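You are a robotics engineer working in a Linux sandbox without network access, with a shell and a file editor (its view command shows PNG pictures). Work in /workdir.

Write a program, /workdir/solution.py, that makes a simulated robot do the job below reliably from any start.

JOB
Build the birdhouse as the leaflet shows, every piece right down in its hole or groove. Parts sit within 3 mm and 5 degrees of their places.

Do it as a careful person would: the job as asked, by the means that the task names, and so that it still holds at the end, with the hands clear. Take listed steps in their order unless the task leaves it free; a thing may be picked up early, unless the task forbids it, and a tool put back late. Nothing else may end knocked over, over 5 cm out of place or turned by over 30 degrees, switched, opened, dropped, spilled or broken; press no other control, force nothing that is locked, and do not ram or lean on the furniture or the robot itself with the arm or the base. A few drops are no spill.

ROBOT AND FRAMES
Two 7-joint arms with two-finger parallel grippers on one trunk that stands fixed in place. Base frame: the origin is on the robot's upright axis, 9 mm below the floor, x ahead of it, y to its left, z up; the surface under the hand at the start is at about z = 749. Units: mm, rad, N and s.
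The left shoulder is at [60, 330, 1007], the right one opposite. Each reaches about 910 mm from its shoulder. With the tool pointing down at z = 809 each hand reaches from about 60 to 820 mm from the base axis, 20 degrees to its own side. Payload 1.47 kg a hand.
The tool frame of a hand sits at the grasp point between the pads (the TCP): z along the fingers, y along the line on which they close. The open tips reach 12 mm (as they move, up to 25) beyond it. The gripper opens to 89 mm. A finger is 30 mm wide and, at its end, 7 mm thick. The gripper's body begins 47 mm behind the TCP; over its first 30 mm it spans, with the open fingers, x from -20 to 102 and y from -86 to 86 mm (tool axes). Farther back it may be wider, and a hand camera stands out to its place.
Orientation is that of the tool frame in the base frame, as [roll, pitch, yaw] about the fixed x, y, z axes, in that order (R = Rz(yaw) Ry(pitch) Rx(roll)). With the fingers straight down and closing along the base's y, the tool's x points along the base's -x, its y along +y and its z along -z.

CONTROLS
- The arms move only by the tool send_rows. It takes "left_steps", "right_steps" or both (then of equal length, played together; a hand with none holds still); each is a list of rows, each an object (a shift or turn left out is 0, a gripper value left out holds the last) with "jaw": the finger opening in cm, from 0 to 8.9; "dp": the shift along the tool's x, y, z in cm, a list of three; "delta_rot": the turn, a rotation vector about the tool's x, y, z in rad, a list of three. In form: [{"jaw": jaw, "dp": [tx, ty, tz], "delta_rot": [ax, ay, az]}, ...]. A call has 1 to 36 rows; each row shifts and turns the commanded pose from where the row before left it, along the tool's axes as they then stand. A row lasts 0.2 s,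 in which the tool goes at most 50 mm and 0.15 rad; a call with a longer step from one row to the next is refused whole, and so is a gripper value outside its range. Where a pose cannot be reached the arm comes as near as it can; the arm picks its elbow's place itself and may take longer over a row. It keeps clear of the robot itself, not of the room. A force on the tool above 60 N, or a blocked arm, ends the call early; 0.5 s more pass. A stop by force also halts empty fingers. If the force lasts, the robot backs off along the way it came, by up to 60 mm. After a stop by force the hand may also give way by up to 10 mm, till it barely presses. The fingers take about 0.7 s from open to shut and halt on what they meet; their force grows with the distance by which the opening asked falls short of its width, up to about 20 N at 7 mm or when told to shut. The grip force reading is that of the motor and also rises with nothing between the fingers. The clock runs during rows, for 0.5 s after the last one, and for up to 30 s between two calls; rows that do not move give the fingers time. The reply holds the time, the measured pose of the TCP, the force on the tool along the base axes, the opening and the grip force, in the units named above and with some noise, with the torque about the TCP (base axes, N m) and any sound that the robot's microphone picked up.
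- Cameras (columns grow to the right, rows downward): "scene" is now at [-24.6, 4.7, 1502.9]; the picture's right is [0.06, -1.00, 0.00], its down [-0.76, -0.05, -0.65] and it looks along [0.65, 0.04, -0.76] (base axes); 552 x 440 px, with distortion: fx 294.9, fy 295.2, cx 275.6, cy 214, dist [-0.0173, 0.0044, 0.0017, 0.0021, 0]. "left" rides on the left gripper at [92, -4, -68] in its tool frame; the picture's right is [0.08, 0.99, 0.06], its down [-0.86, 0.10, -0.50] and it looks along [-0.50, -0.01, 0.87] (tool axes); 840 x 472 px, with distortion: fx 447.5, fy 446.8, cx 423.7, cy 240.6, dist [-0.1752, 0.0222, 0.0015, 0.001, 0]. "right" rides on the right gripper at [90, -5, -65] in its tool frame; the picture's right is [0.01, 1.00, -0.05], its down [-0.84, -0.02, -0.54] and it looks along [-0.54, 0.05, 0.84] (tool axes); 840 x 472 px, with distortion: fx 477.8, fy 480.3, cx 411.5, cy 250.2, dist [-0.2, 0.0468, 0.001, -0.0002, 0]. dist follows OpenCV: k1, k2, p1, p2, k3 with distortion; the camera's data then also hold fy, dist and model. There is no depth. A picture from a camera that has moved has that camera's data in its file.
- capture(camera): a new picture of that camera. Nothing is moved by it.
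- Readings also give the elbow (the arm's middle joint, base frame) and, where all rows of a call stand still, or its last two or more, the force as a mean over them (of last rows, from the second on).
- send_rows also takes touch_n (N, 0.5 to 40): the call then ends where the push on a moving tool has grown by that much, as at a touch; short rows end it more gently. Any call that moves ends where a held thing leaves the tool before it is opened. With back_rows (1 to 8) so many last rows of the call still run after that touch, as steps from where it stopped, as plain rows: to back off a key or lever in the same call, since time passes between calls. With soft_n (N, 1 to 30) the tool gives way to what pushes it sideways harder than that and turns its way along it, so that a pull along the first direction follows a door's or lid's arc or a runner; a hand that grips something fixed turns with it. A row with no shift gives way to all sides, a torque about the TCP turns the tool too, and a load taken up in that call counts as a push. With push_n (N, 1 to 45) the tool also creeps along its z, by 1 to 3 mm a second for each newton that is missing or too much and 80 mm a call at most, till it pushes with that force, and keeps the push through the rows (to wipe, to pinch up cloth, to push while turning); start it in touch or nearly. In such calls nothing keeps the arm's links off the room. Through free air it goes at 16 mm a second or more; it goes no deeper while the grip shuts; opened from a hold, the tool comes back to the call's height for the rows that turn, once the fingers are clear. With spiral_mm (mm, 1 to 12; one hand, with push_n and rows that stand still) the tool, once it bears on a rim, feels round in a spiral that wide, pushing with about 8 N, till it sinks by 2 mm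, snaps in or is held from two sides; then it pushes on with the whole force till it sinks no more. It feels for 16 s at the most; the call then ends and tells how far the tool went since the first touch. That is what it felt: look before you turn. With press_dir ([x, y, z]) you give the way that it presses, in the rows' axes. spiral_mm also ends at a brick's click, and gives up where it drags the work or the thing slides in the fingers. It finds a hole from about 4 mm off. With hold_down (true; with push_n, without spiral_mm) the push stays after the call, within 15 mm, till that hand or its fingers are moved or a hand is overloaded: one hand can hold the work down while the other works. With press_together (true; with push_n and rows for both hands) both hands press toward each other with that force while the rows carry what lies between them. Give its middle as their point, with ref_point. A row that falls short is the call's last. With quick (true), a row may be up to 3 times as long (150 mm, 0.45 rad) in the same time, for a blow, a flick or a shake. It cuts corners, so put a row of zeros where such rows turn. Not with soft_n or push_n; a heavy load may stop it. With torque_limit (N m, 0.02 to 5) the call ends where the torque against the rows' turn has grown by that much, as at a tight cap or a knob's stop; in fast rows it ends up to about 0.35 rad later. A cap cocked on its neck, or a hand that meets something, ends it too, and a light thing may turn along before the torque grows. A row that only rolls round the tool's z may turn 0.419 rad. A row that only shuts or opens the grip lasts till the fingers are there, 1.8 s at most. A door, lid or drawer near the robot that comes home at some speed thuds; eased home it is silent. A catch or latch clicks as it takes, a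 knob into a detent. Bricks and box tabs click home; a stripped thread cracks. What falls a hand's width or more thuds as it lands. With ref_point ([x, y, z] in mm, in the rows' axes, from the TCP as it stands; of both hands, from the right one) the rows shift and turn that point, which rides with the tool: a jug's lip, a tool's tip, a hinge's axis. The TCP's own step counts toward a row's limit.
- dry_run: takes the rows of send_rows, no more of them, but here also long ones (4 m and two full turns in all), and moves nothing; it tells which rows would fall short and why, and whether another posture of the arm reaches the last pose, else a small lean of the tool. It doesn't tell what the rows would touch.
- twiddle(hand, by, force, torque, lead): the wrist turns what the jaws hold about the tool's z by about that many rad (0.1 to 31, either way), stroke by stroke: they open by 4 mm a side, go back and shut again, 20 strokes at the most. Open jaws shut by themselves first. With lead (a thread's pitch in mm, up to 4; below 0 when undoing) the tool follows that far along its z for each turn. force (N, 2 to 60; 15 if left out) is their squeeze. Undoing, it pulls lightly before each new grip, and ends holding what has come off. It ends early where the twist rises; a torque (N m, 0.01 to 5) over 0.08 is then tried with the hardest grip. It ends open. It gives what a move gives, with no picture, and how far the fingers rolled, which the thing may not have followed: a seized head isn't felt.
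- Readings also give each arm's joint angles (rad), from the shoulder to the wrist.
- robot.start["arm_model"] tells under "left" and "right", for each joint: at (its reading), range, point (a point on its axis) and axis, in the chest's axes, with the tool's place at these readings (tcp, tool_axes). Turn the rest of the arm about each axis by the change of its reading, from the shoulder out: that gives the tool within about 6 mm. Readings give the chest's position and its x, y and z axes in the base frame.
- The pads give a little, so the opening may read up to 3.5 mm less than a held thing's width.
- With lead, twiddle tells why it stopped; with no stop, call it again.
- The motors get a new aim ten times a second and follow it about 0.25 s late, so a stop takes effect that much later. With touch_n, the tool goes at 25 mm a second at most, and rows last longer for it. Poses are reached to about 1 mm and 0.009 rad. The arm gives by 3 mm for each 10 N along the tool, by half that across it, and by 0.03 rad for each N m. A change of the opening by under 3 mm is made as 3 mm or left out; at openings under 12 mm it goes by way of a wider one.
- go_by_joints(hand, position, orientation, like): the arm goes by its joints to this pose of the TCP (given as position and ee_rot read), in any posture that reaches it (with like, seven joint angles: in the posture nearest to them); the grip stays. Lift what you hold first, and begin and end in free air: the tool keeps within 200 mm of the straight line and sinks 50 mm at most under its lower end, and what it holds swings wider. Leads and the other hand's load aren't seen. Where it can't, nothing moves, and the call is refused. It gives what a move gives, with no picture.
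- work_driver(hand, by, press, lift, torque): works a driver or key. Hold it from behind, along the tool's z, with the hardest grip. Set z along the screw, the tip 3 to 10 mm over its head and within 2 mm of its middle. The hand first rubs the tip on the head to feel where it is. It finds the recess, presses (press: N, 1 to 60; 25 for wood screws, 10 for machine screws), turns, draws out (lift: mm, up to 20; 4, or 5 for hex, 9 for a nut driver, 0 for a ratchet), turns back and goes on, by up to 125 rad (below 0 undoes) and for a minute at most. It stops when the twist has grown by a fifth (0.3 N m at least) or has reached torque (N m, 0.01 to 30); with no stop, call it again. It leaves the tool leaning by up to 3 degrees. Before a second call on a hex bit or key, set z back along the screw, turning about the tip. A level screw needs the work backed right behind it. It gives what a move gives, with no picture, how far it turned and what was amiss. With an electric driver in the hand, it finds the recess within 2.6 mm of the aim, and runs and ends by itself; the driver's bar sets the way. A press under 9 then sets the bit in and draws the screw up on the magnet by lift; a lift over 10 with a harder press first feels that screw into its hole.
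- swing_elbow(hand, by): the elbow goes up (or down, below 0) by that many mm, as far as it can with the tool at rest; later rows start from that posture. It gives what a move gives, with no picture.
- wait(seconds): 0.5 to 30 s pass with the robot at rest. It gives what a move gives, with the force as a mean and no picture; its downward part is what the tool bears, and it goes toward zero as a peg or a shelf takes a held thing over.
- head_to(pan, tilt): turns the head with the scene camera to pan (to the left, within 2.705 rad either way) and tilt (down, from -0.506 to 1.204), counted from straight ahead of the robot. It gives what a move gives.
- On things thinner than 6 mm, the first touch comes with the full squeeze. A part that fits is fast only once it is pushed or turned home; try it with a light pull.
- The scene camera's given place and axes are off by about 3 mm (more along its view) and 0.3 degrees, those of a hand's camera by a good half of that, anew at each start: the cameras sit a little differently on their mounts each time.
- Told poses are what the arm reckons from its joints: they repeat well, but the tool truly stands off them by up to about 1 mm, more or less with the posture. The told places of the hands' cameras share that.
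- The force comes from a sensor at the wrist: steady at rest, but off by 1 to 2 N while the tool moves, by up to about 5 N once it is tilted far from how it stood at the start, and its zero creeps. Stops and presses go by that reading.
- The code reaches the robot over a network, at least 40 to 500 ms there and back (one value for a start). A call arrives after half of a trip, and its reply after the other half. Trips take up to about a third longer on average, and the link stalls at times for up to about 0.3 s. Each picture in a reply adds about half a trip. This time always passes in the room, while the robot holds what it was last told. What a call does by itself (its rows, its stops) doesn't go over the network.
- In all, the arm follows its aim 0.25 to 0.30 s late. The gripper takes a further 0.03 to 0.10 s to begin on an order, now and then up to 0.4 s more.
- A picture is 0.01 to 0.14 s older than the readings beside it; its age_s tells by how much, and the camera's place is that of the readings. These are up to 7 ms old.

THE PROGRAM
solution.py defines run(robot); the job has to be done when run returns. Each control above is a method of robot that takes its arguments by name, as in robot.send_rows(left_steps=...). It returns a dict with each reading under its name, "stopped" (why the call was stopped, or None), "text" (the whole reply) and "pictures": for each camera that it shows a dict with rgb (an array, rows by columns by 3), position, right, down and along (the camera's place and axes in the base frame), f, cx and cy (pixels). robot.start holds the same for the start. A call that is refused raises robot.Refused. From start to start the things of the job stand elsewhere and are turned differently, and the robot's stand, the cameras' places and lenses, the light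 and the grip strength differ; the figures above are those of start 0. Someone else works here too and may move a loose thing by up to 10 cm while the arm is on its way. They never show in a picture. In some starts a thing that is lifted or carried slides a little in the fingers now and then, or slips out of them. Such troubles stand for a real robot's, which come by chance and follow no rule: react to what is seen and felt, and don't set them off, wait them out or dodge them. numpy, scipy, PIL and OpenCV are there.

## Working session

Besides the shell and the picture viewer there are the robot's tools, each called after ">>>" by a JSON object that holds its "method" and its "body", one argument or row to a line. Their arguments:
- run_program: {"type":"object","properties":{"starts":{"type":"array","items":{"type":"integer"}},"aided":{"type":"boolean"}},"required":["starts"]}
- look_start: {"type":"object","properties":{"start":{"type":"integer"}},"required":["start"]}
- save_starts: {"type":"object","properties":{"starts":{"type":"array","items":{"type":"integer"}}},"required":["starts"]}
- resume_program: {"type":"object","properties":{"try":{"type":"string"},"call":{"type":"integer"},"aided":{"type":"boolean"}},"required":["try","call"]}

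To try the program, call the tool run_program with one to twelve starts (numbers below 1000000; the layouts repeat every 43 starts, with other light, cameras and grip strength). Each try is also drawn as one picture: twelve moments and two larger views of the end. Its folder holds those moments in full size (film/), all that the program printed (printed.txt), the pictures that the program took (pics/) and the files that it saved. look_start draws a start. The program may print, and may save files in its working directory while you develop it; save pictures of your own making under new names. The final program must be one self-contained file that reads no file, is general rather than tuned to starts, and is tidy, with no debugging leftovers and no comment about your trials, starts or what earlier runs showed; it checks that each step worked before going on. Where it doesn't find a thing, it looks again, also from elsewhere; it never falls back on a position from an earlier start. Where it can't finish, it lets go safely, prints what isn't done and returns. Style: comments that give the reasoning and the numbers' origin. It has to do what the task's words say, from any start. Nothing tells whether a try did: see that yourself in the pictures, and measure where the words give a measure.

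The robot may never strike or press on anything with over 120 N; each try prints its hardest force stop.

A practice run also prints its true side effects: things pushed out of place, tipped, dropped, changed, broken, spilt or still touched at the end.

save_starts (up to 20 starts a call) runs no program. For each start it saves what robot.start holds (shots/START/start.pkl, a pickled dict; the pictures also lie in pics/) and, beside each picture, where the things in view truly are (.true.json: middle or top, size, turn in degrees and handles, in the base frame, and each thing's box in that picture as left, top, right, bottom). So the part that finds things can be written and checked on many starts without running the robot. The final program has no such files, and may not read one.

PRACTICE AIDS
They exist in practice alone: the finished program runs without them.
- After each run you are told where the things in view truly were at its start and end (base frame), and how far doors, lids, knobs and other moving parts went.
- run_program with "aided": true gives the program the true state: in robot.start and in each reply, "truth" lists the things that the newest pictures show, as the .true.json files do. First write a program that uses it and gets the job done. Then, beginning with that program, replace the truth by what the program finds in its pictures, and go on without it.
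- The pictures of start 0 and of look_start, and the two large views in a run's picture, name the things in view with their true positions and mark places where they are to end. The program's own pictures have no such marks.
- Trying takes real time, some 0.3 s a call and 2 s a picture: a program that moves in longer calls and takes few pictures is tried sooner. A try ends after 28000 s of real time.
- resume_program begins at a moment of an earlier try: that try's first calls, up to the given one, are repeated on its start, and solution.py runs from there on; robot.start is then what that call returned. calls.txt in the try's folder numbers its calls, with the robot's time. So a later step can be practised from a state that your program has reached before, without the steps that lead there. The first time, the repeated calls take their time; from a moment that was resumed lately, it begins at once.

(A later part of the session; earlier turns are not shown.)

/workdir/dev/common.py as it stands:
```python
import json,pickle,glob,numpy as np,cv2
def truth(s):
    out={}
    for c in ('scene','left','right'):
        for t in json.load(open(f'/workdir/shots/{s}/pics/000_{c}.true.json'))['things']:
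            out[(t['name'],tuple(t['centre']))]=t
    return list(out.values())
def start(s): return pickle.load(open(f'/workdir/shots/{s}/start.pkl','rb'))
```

```bash
cd /workdir/dev; python -c "
from common import *
for k in range(2):
  ims=[start(s)['pictures']['scene']['rgb'][40:320,60:500] for s in range(16*k,16*k+16)]
  M=np.vstack([np.hstack(ims[i*4:i*4+4]) for i in range(4)])
  cv2.imwrite(f'm{k}.png',M[:,:,::-1])
for s in (3,8,19):
  for t in truth(s): print(s,{k:v for k,v in t.items() if k!='box'})
"
```

```text
3 {'name': 'birdhouse floor', 'centre': [603.0, -155.0, 755.0], 'size': [195.0, 214.0, 23.0], 'yaw': -105.0, 'tilt': 0, 'foot_top_z': [744.0, 766.0]}
3 {'name': 'grooved corner post', 'centre': [684.0, 19.0, 817.0], 'size': [25.0, 25.0, 124.0], 'yaw': -98.0, 'tilt': 0, 'foot_top_z': [755.0, 879.0]}
3 {'name': 'grooved corner post', 'centre': [694.0, 86.0, 817.0], 'size': [25.0, 25.0, 124.0], 'yaw': -98.0, 'tilt': 0, 'foot_top_z': [755.0, 879.0]}
3 {'name': 'grooved corner post', 'centre': [704.0, 153.0, 817.0], 'size': [25.0, 25.0, 124.0], 'yaw': 169.0, 'tilt': 0, 'foot_top_z': [755.0, 879.0]}
3 {'name': 'grooved corner post', 'centre': [714.0, 220.0, 817.0], 'size': [25.0, 25.0, 124.0], 'yaw': -98.0, 'tilt': 0, 'foot_top_z': [755.0, 879.0]}
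3 {'name': 'pink door wall', 'centre': [659.0, -529.0, 804.0], 'size': [98.0, 6.0, 101.0], 'yaw': 78.0, 'tilt': 0, 'foot_top_z': [754.0, 855.0]}
3 {'name': 'cream window wall', 'centre': [686.0, -400.0, 804.0], 'size': [98.0, 6.0, 101.0], 'yaw': 78.0, 'tilt': 0, 'foot_top_z': [754.0, 855.0]}
3 {'name': 'green plain wall', 'centre': [595.0, -381.0, 804.0], 'size': [98.0, 6.0, 101.0], 'yaw': 78.0, 'tilt': 0, 'foot_top_z': [754.0, 855.0]}
3 {'name': 'cream window wall', 'centre': [568.0, -510.0, 804.0], 'size': [98.0, 6.0, 101.0], 'yaw': 78.0, 'tilt': 0, 'foot_top_z': [754.0, 855.0]}
3 {'name': 'picket fence', 'centre': [772.0, 15.0, 781.0], 'size': [62.0, 8.0, 54.0], 'yaw': -98.0, 'tilt': 0, 'foot_top_z': [754.0, 808.0]}
3 {'name': 'picket fence', 'centre': [799.0, 198.0, 781.0], 'size': [62.0, 8.0, 54.0], 'yaw': -98.0, 'tilt': 0, 'foot_top_z': [754.0, 808.0]}
3 {'name': 'pine ceiling board', 'centre': [462.0, -408.0, 761.0], 'size': [144.0, 144.0, 34.0], 'yaw': -29.0, 'tilt': 0, 'foot_top_z': [744.0, 777.0]}
3 {'name': 'blue roof', 'centre': [561.0, 142.0, 789.0], 'size': [164.0, 170.0, 90.0], 'yaw': -15.0, 'tilt': 0, 'foot_top_z': [744.0, 834.0]}
3 {'name': 'red chimney', 'centre': [719.0, -556.0, 767.0], 'size': [27.0, 27.0, 46.0], 'yaw': -101.0, 'tilt': 0, 'foot_top_z': [744.0, 790.0]}
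8 {'name': 'birdhouse floor', 'centre': [572.0, 46.0, 743.0], 'size': [194.0, 212.0, 22.0], 'yaw': -90.0, 'tilt': 0, 'foot_top_z': [731.0, 754.0]}
8 {'name': 'grooved corner post', 'centre': [621.0, 209.0, 804.0], 'size': [24.0, 24.0, 123.0], 'yaw': -80.0, 'tilt': 0, 'foot_top_z': [743.0, 866.0]}
8 {'name': 'grooved corner post', 'centre': [609.0, 275.0, 804.0], 'size': [24.0, 24.0, 123.0], 'yaw': -80.0, 'tilt': 0, 'foot_top_z': [743.0, 866.0]}
8 {'name': 'grooved corner post', 'centre': [597.0, 341.0, 804.0], 'size': [24.0, 24.0, 123.0], 'yaw': -80.0, 'tilt': 0, 'foot_top_z': [743.0, 866.0]}
8 {'name': 'grooved corner post', 'centre': [585.0, 407.0, 804.0], 'size': [24.0, 24.0, 123.0], 'yaw': -80.0, 'tilt': 0, 'foot_top_z': [743.0, 866.0]}
8 {'name': 'pink door wall', 'centre': [552.0, -264.0, 792.0], 'size': [97.0, 6.0, 100.0], 'yaw': -87.0, 'tilt': 0, 'foot_top_z': [742.0, 842.0]}
8 {'name': 'cream window wall', 'centre': [636.0, -129.0, 792.0], 'size': [97.0, 6.0, 100.0], 'yaw': -87.0, 'tilt': 0, 'foot_top_z': [742.0, 842.0]}
8 {'name': 'green plain wall', 'centre': [544.0, -134.0, 792.0], 'size': [97.0, 6.0, 100.0], 'yaw': -87.0, 'tilt': 0, 'foot_top_z': [742.0, 842.0]}
8 {'name': 'cream window wall', 'centre': [644.0, -259.0, 792.0], 'size': [97.0, 6.0, 100.0], 'yaw': -87.0, 'tilt': 0, 'foot_top_z': [742.0, 842.0]}
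8 {'name': 'picket fence', 'centre': [705.0, 233.0, 769.0], 'size': [61.0, 8.0, 54.0], 'yaw': -80.0, 'tilt': 0, 'foot_top_z': [742.0, 796.0]}
8 {'name': 'picket fence', 'centre': [672.0, 414.0, 769.0], 'size': [61.0, 8.0, 54.0], 'yaw': -80.0, 'tilt': 0, 'foot_top_z': [742.0, 796.0]}
8 {'name': 'yellow perch', 'centre': [475.0, -119.0, 760.0], 'size': [29.0, 28.0, 57.0], 'yaw': 167.0, 'tilt': 0, 'foot_top_z': [731.0, 788.0]}
8 {'name': 'pine ceiling board', 'centre': [446.0, -274.0, 748.0], 'size': [143.0, 143.0, 34.0], 'yaw': -87.0, 'tilt': 0, 'foot_top_z': [731.0, 765.0]}
8 {'name': 'blue roof', 'centre': [474.0, 305.0, 776.0], 'size': [163.0, 169.0, 90.0], 'yaw': -169.0, 'tilt': 0, 'foot_top_z': [731.0, 821.0]}
8 {'name': 'red chimney', 'centre': [737.0, -5.0, 754.0], 'size': [27.0, 27.0, 46.0], 'yaw': -54.0, 'tilt': 0, 'foot_top_z': [731.0, 777.0]}
8 {'name': 'post block', 'centre': [649.0, 316.0, 744.0], 'size': [265.0, 139.0, 24.0], 'yaw': 100.0, 'tilt': 0, 'foot_top_z': [731.0, 756.0]}
19 {'name': 'birdhouse floor', 'centre': [560.0, 102.0, 745.0], 'size': [198.0, 217.0, 23.0], 'yaw': 89.0, 'tilt': 0, 'foot_top_z': [733.0, 756.0]}
19 {'name': 'grooved corner post', 'centre': [669.0, -124.0, 808.0], 'size': [25.0, 25.0, 126.0], 'yaw': 100.0, 'tilt': 0, 'foot_top_z': [745.0, 871.0]}
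19 {'name': 'grooved corner post', 'centre': [681.0, -192.0, 808.0], 'size': [25.0, 25.0, 126.0], 'yaw': 100.0, 'tilt': 0, 'foot_top_z': [745.0, 871.0]}
19 {'name': 'grooved corner post', 'centre': [694.0, -260.0, 808.0], 'size': [25.0, 25.0, 126.0], 'yaw': 100.0, 'tilt': 0, 'foot_top_z': [745.0, 871.0]}
19 {'name': 'grooved corner post', 'centre': [706.0, -327.0, 808.0], 'size': [25.0, 25.0, 126.0], 'yaw': 100.0, 'tilt': 0, 'foot_top_z': [745.0, 871.0]}
19 {'name': 'pink door wall', 'centre': [479.0, 357.0, 795.0], 'size': [99.0, 6.0, 103.0], 'yaw': 91.0, 'tilt': 0, 'foot_top_z': [744.0, 846.0]}
19 {'name': 'cream window wall', 'centre': [477.0, 491.0, 795.0], 'size': [99.0, 6.0, 103.0], 'yaw': 91.0, 'tilt': 0, 'foot_top_z': [744.0, 846.0]}
19 {'name': 'green plain wall', 'centre': [571.0, 492.0, 795.0], 'size': [99.0, 6.0, 103.0], 'yaw': 91.0, 'tilt': 0, 'foot_top_z': [744.0, 846.0]}
19 {'name': 'cream window wall', 'centre': [573.0, 359.0, 795.0], 'size': [99.0, 6.0, 103.0], 'yaw': 91.0, 'tilt': 0, 'foot_top_z': [744.0, 846.0]}
19 {'name': 'picket fence', 'centre': [583.0, -149.0, 771.0], 'size': [63.0, 8.0, 55.0], 'yaw': 100.0, 'tilt': 0, 'foot_top_z': [744.0, 799.0]}
19 {'name': 'picket fence', 'centre': [617.0, -334.0, 771.0], 'size': [63.0, 8.0, 55.0], 'yaw': 100.0, 'tilt': 0, 'foot_top_z': [744.0, 799.0]}
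19 {'name': 'yellow perch', 'centre': [334.0, 54.0, 762.0], 'size': [29.0, 29.0, 58.0], 'yaw': 111.0, 'tilt': 0, 'foot_top_z': [733.0, 792.0]}
19 {'name': 'pine ceiling board', 'centre': [443.0, -171.0, 750.0], 'size': [146.0, 146.0, 34.0], 'yaw': 107.0, 'tilt': 0, 'foot_top_z': [733.0, 768.0]}
19 {'name': 'blue roof', 'centre': [327.0, 322.0, 779.0], 'size': [167.0, 173.0, 92.0], 'yaw': -21.0, 'tilt': 0, 'foot_top_z': [733.0, 825.0]}
19 {'name': 'red chimney', 'centre': [740.0, -92.0, 745.0], 'size': [27.0, 27.0, 47.0], 'yaw': 109.0, 'tilt': 86, 'foot_top_z': [730.0, 761.0]}
19 {'name': 'post block', 'centre': [641.0, -234.0, 746.0], 'size': [271.0, 142.0, 25.0], 'yaw': -80.0, 'tilt': 0, 'foot_top_z': [733.0, 758.0]}
```

View /workdir/dev/m0.png

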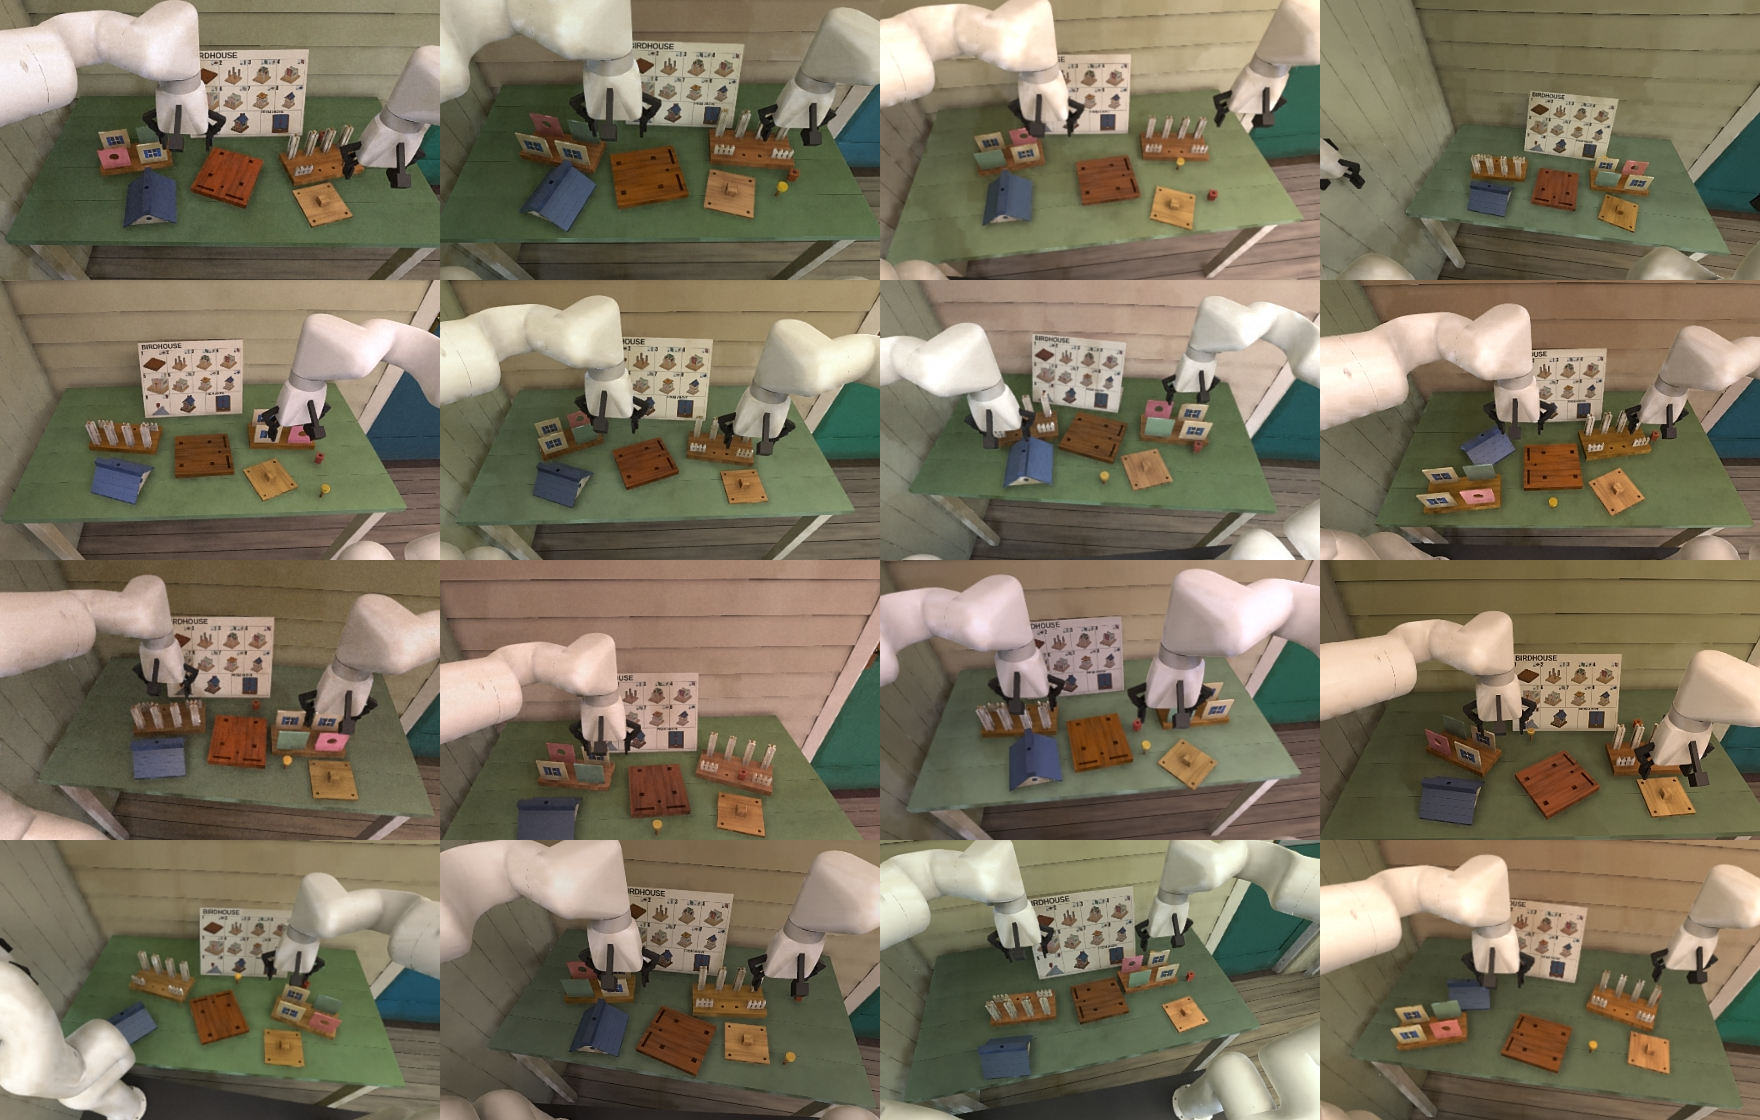

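```bash
cd /workdir; cat > dev/base0.py <<'E'
import numpy as np, pickle, time, cv2
from scipy.spatial.transform import Rotation as Rot
def Rz(a): return Rot.from_euler('z',a).as_matrix()
def Ry(a): return Rot.from_euler('y',a).as_matrix()
DOWN=np.diag([-1.,1,-1])
class B:
    def __init__(s,robot):
        s.r=robot; s.last=robot.start; s.n=0
    def pose(s,h):
        return np.array(s.last[h+'_position'],float),Rot.from_euler('xyz',s.last[h+'_ee_rot']).as_matrix()
    def go(s,h,p,R,step=40,jaw=None,**kw):
        p0,R0=s.pose(h); p=np.array(p,float)
        rv=Rot.from_matrix(R0.T@R).as_rotvec()
        n=int(max(1,np.ceil(np.linalg.norm(p-p0)/step),np.ceil(np.linalg.norm(rv)/0.14)))
        rows=[];Rc=R0
        for i in range(n):
            rows.append({'dp':list(Rc.T@(p-p0)/n/10),'delta_rot':list(rv/n)})
            if jaw is not None: rows[-1]['jaw']=jaw
            Rc=Rc@Rot.from_rotvec(rv/n).as_matrix()
        t=time.time()
        s.last=s.r.send_rows(**{h+'_steps':rows},**kw)
        p1,R1=s.pose(h)
        print('go',h,p.round(1),'err',(p1-p).round(2),Rot.from_matrix(R1@R.T).as_rotvec().round(4),s.last['stopped'],'t',s.last['time'],'real',round(time.time()-t,2),list(s.last.get('pictures',{})),s.last[h+'_contact_force'],s.last[h+'_joint angles'])
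        return s.last
    def cap(s,c,name=None):
        t=time.time()
        r=s.r.capture(camera=c); s.n+=1
        pickle.dump(r,open(f'cap_{s.n:03d}.pkl','wb'))
        print('cap',s.n,name,round(time.time()-t,2))
        return r
    def look(s,h,target,dist,yaw=0,tilt=0):
        R=Rz(yaw)@Ry(-tilt)@DOWN
        along=R@np.array([-0.52,0,0.854])
        cam=np.array(target)-dist*along
        s.go(h,cam-R@np.array([91,-4,-67]),R)
        return s.cap(h)
E
cat dev/base0.py > solution.py; cat >> solution.py <<'E'
def run(robot):
    b=B(robot)
    print([a for a in dir(robot) if not a.startswith('_')])
    r=b.look('left',[890,-20,880],400,0,0.6)
    print(b.last['text']); print(r.keys()); print(r['text'])
    b.look('left',[890,-20,900],280,0,0.6)
    b.look('left',[890,70,950],220,0,0.6)
    b.look('left',[890,-110,950],220,0,0.6)
    b.look('left',[870,-80,870],220,0,0.5)
    b.look('left',[870,70,870],220,0,0.5)
    b.look('left',[609,4,770],300,0,0)
    b.look('left',[670,320,800],330,0,0)
    b.look('left',[487,237,790],300,0,0)
    b.look('left',[487,237,790],300,0,0.5)
    b.look('right',[684,-307,800],320,0,0)
    b.look('right',[790,-330,800],280,0,0)
    b.look('right',[519,-285,760],300,0,0)
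    b.cap('scene')
E
```

```text
(no output)
```

>>> {"method": "run_program", "body": {
  "starts": [0],
  "aided": true
}}

```text
start 0: the program ran to its end; ended at 31 s after 27 calls; force stops 0; side effects: none; picture: runs/005_start0/film.png
truly, at the start (base frame, mm): birdhouse floor middle [609.0, 4.0, 760.0], turned -107.0 degrees; grooved corner post middle [697.0, -204.0, 818.0], turned 107.0 degrees; grooved corner post middle [715.0, -264.0, 818.0], turned 107.0 degrees; grooved corner post middle [734.0, -325.0, 818.0], turned -161.0 degrees; grooved corner post middle [753.0, -385.0, 818.0], turned 107.0 degrees; pink door wall middle [616.0, 374.0, 806.0], turned 105.0 degrees; cream window wall middle [647.0, 256.0, 806.0], turned 105.0 degrees; green plain wall middle [730.0, 277.0, 806.0], turned 105.0 degrees; cream window wall middle [699.0, 396.0, 806.0], turned 105.0 degrees; picket fence middle [622.0, -236.0, 784.0], turned 107.0 degrees; picket fence middle [673.0, -401.0, 784.0], turned 107.0 degrees; yellow perch middle [821.0, -414.0, 776.0], turned -172.0 degrees; pine ceiling board middle [519.0, -285.0, 765.0], turned 109.0 degrees; blue roof middle [487.0, 237.0, 791.0], turned 99.0 degrees; red chimney middle [802.0, -331.0, 771.0], turned 8.0 degrees; post block middle [684.0, -307.0, 761.0], turned -73.0 degrees
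truly, at the end (base frame, mm): birdhouse floor middle [609.0, 4.0, 760.0], turned -107.0 degrees; grooved corner post middle [697.0, -204.0, 818.0], turned 107.0 degrees; grooved corner post middle [715.0, -264.0, 818.0], turned 107.0 degrees; grooved corner post middle [734.0, -325.0, 818.0], turned -161.0 degrees; grooved corner post middle [753.0, -385.0, 818.0], turned 107.0 degrees; pink door wall middle [616.0, 374.0, 806.0], turned 105.0 degrees; cream window wall middle [647.0, 256.0, 806.0], turned 105.0 degrees; green plain wall middle [730.0, 277.0, 806.0], turned 105.0 degrees; cream window wall middle [699.0, 396.0, 806.0], turned 105.0 degrees; picket fence middle [622.0, -236.0, 784.0], turned 107.0 degrees; picket fence middle [673.0, -401.0, 784.0], turned 107.0 degrees; yellow perch middle [821.0, -414.0, 776.0], turned -172.0 degrees; pine ceiling board middle [519.0, -285.0, 765.0], turned 109.0 degrees; blue roof middle [487.0, 237.0, 791.0], turned 99.0 degrees; red chimney middle [802.0, -331.0, 771.0], turned 8.0 degrees; post block middle [684.0, -307.0, 761.0], turned -73.0 degrees
 of: [0.873, -6.109]
chest position: [0.0, 0.1, 1007.0]
chest axes: [[1.0, 0.0, 0.0], [0.0, 1.0, 0.0], [0.0, 0.0, 1.0]]
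head pan, tilt: [0.061, 0.862]
dict_keys(['stopped', 'text', 'taken', 'truth', 'pictures'])
taken
go left [ 747.8  -16.  1011.2] err [ 0.65  0.4  -1.33] [ 0.0013 -0.     -0.0007] None t 4.5 real 0.75 [] [0.8, -0.2, -0.1] [0.513, 0.716, 0.03, 1.112, -0.428, 0.827, -2.398]
cap 2 None 0.68
go left [ 802.4   74.  1036.6] err [-0.93 -1.7   0.55] [-0.0013 -0.002  -0.0025] None t 6.2 real 0.66 [] [0.5, -1.1, 0.1] [0.34, 0.757, 0.079, 0.984, -0.351, 0.86, -2.608]
cap 3 None 0.78
go left [ 802.4 -106.  1036.6] err [ -0.83 110.9   -0.35] [-0.0013 -0.      0.0027] None t 7.8 real 0.72 [] [0.5, -0.2, -0.2] [0.476, 1.098, 0.028, 0.379, -0.319, 1.138, -2.601]
cap 4 None 0.7
go left [791.5 -76.  964.9] err [ 8.79 77.1  68.24] [-0.0011 -0.098   0.0038] None t 9.9 real 0.86 [] [0.6, -0.3, 0.3] [0.482, 1.107, 0.028, 0.37, -0.325, 1.141, -2.594]
cap 5 None 0.65
go left [791.5  74.  964.9] err [-0.51  0.3  -0.26] [ 0.0014  0.001  -0.0048] None t 11.8 real 0.78 [] [0.6, -0.1, 0.0] [0.223, 0.813, 0.271, 1.056, -0.489, 0.862, -2.541]
cap 6 None 0.83
go left [544.    8.  959.2] err [0.7 0.1 0. ] [-0.0016 -0.002   0.0006] None t 14.4 real 1.08 [] [-0.1, -0.1, -0.1] [0.208, 0.419, 0.468, 1.559, -0.197, 1.21, -2.431]
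cap 7 None 0.72
go left [ 589.4  324.  1014.8] err [ 0.3  -1.4  -0.22] [-0.0016 -0.002   0.0006] None t 18.1 real 1.63 [] [0.2, 0.0, -0.1] [-0.433, 0.199, 0.496, 1.688, -0.096, 1.279, -3.06]
cap 8 None 0.8
go left [422.  241.  979.2] err [0.7 1.3 0.4] [ 0.0004  0.002  -0.0004] None t 22.0 real 1.71 [] [-0.2, -0.2, -0.2] [-1.609, 0.778, 2.112, 2.292, -0.66, 1.372, -2.328]
cap 9 None 0.66
go left [339.2 241.  924.9] err [-0.35 -0.2   0.02] [ 0.0014 -0.002   0.0024] None t 23.9 real 0.75 [] [0.6, -0.1, 0.3] [-2.073, 1.216, 2.492, 3.002, -1.096, 1.086, -1.984]
cap 10 None 0.8
go right [ 608.6 -303.  1006.3] err [0.6  0.6  0.32] [0.0016 0.002  0.0004] None t 25.9 real 0.86 [] [-0.2, 0.4, 0.9] [2.206, -0.614, -1.812, 1.576, -0.599, 1.429, -2.702]
cap 11 None 0.68
go right [ 735.4 -326.   972.1] err [-0.4  -1.2   0.68] [ 0.0016  0.002  -0.0016] None t 27.7 real 0.77 [] [-0.7, 0.1, 0.2] [2.779, -1.023, -2.101, 0.749, -0.829, 1.66, -2.873]
cap 12 None 0.66
go right [ 454.  -281.   949.2] err [ 0.2 -0.1 -2.4] [-0.0036 -0.009  -0.0016] None t 30.4 real 1.17 [] [-0.2, -0.3, 0.0] [1.412, -0.597, -1.129, 2.306, -0.59, 1.18, -2.534]
cap 13 None 0.84
cap 14 None 0.52
```

```bash
cd /workdir; ls . runs/005_start0 runs/005_start0/*/; head -40 runs/005_start0/printed.txt; head runs/005_start0/calls.txt
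```

```text
.:
dev
pics
runs
shots
solution.py
start0

runs/005_start0:
calls.txt
cap_001.pkl
cap_002.pkl
cap_003.pkl
cap_004.pkl
cap_005.pkl
cap_006.pkl
cap_007.pkl
cap_008.pkl
cap_009.pkl
cap_010.pkl
cap_011.pkl
cap_012.pkl
cap_013.pkl
cap_014.pkl
film
film.png
pics
printed.txt
solution.py

runs/005_start0/film/:
00_0s.png
01_6s.png
02_6s.png
03_12s.png
04_18s.png
05_18s.png
06_24s.png
07_24s.png
08_30s.png
09_31s.png
10_31s.png
11_31s.png

runs/005_start0/pics/:
000_left.json
000_left.png
000_right.json
000_right.png
000_scene.json
000_scene.png
002_left.json
002_left.png
004_left.json
004_left.png
007_left.json
007_left.png
009_left.json
009_left.png
011_left.json
011_left.png
014_left.json
014_left.png
016_left.json
016_left.png
019_left.json
019_left.png
021_left.json
021_left.png
024_left.json
024_left.png
026_right.json
026_right.png
028_right.json
028_right.png
031_right.json
031_right.png
032_scene.json
032_scene.png
['Refused', 'start']
go left [ 638.4  -16.  1040.6] err [-0.08  0.7   0.83] [0.0013 0.002  0.0013] None t 2.7 real 1.26 [] [0.4, -0.6, 0.3] [0.607, 0.328, 0.016, 1.604, -0.499, 0.77, -2.236]
cap 1 None 0.76
time: 2.7
left_position: [638.3, -15.3, 1041.4]
left_ee_rot: [3.14, 0.598, 3.142]
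left_contact_force: [0.4, -0.6, 0.3]
left_wrist_torque: [0.06, 0.06, 0.05]
left_opening: 88.8
left_gripper_force: 0.1
left_joint angles: [0.607, 0.328, 0.016, 1.604, -0.499, 0.77, -2.236]
left_elbow: [178.1, 247.1, 1267.0]
right_position: [433.0, -312.1, 1000.0]
right_ee_rot: [-3.142, 0.0, 3.142]
right_contact_force: [0.2, 0.1, 0.0]
right_wrist_torque: [-0.02, 0.02, 0.0]
right_opening: 88.8
right_gripper_force: 0.1
right_joint angles: [1.3, -0.738, -0.979, 2.251, -0.602, 1.395, -2.553]
right_elbow: [54.9, -510.9, 1243.0]
left joints allow a turn about the tool's z of: [0.873, -6.109]
chest position: [0.0, 0.1, 1007.0]
chest axes: [[1.0, 0.0, 0.0], [0.0, 1.0, 0.0], [0.0, 0.0, 1.0]]
head pan, tilt: [0.061, 0.862]
dict_keys(['stopped', 'text', 'taken', 'truth', 'pictures'])
taken
go left [ 747.8  -16.  1011.2] err [ 0.65  0.4  -1.33] [ 0.0013 -0.     -0.0007] None t 4.5 real 0.75 [] [0.8, -0.2, -0.1] [0.513, 0.716, 0.03, 1.112, -0.428, 0.827, -2.398]
cap 2 None 0.68
go left [ 802.4   74.  1036.6] err [-0.93 -1.7   0.55] [-0.0013 -0.002  -0.0025] None t 6.2 real 0.66 [] [0.5, -1.1, 0.1] [0.34, 0.757, 0.079, 0.984, -0.351, 0.86, -2.608]
cap 3 None 0.78
go left [ 802.4 -106.  1036.6] err [ -0.83 110.9   -0.35] [-0.0013 -0.      0.0027] None t 7.8 real 0.72 [] [0.5, -0.2, -0.2] [0.476, 1.098, 0.028, 0.379, -0.319, 1.138, -2.601]
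cap 4 None 0.7
go left [791.5 -76.  964.9] err [ 8.79 77.1  68.24] [-0.0011 -0.098   0.0038] None t 9.9 real 0.86 [] [0.6, -0.3, 0.3] [0.482, 1.107, 0.028, 0.37, -0.325, 1.141, -2.594]
cap 5 None 0.65
go left [791.5  74.  964.9] err [-0.51  0.3  -0.26] [ 0.0014  0.001  -0.0048] None t 11.8 real 0.78 [] [0.6, -0.1, 0.0] [0.223, 0.813, 0.271, 1.056, -0.489, 0.862, -2.541]
cap 6 None 0.83
go left [544.    8.  959.2] err [0.7 0.1 0. ] [-0.0016 -0.002   0.0006] None t 14.4 real 1.08 [] [-0.1, -0.1, -0.1] [0.208, 0.419, 0.468, 1.559, -0.197, 1.21, -2.431]
cap 7 None 0.72
go left [ 589.4  324.  1014.8] err [ 0.3  -1.4  -0.22] [-0.0016 -0.002   0.0006] None t 18.1 real 1.63 [] [0.2, 0.0, -0.1] [-0.433, 0.199, 0.496, 1.688, -0.096, 1.279, -3.06]
cap 8 None 0.8
1 2.7 s send_rows
2 2.9 s capture
3 4.5 s send_rows
4 4.8 s capture
5 6.2 s send_rows
6 6.4 s capture
7 7.8 s send_rows
8 8.0 s capture
9 9.9 s send_rows
10 10.1 s capture
```

View /workdir/runs/005_start0/film.png

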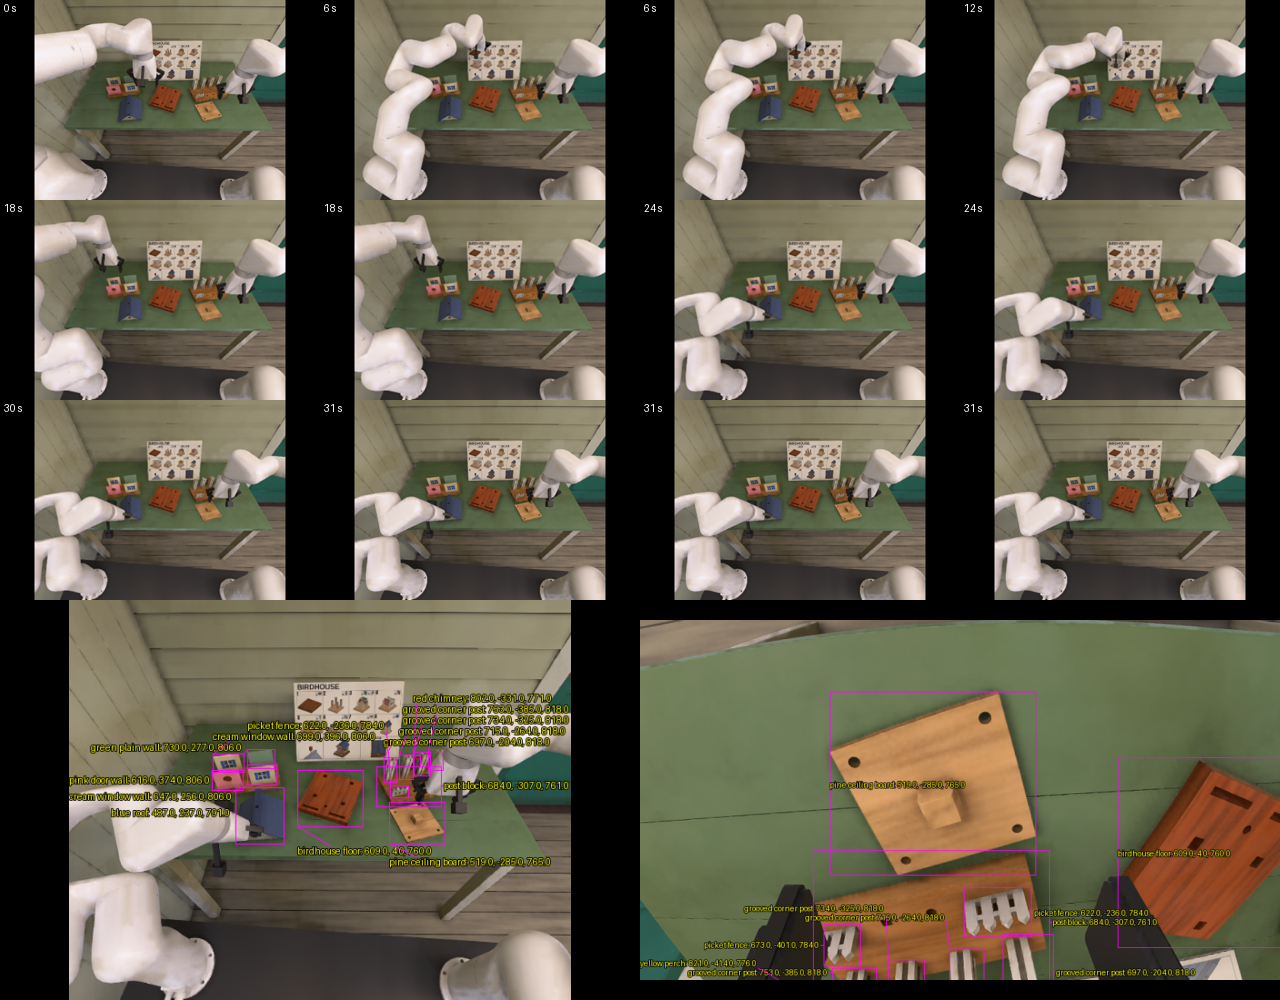

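```bash
cd /workdir/dev; cat > mont.py <<'E'
import sys,cv2,numpy as np
# mont.py out cols scale rot files...
out,cols,sc,rot=sys.argv[1],int(sys.argv[2]),float(sys.argv[3]),int(sys.argv[4])
ims=[]
for f in sys.argv[5:]:
    im=cv2.imread(f)
    if rot: im=im[::-1,::-1].copy()
    im=cv2.resize(im,None,fx=sc,fy=sc,interpolation=cv2.INTER_CUBIC if sc>1 else cv2.INTER_AREA)
    cv2.putText(im,f.split('/')[-1],(5,15),0,0.5,(0,255,255),1)
    ims.append(im)
h=max(i.shape[0] for i in ims);w=max(i.shape[1] for i in ims)
rows=(len(ims)+cols-1)//cols
M=np.zeros((rows*h,cols*w,3),np.uint8)
for k,i in enumerate(ims): M[k//cols*h:k//cols*h+i.shape[0],k%cols*w:k%cols*w+i.shape[1]]=i
cv2.imwrite(out,M)
E
P=../runs/005_start0/pics; python mont.py a.png 1 2 1 $P/004_left.png;  python mont.py b.png 2 1.1 1 $P/{007,009,011,014}_left.png; python mont.py c.png 2 1.1 1 $P/{016,019,021,024}_left.png $P/{026,028}_right.png
```

```text
(no output)
```

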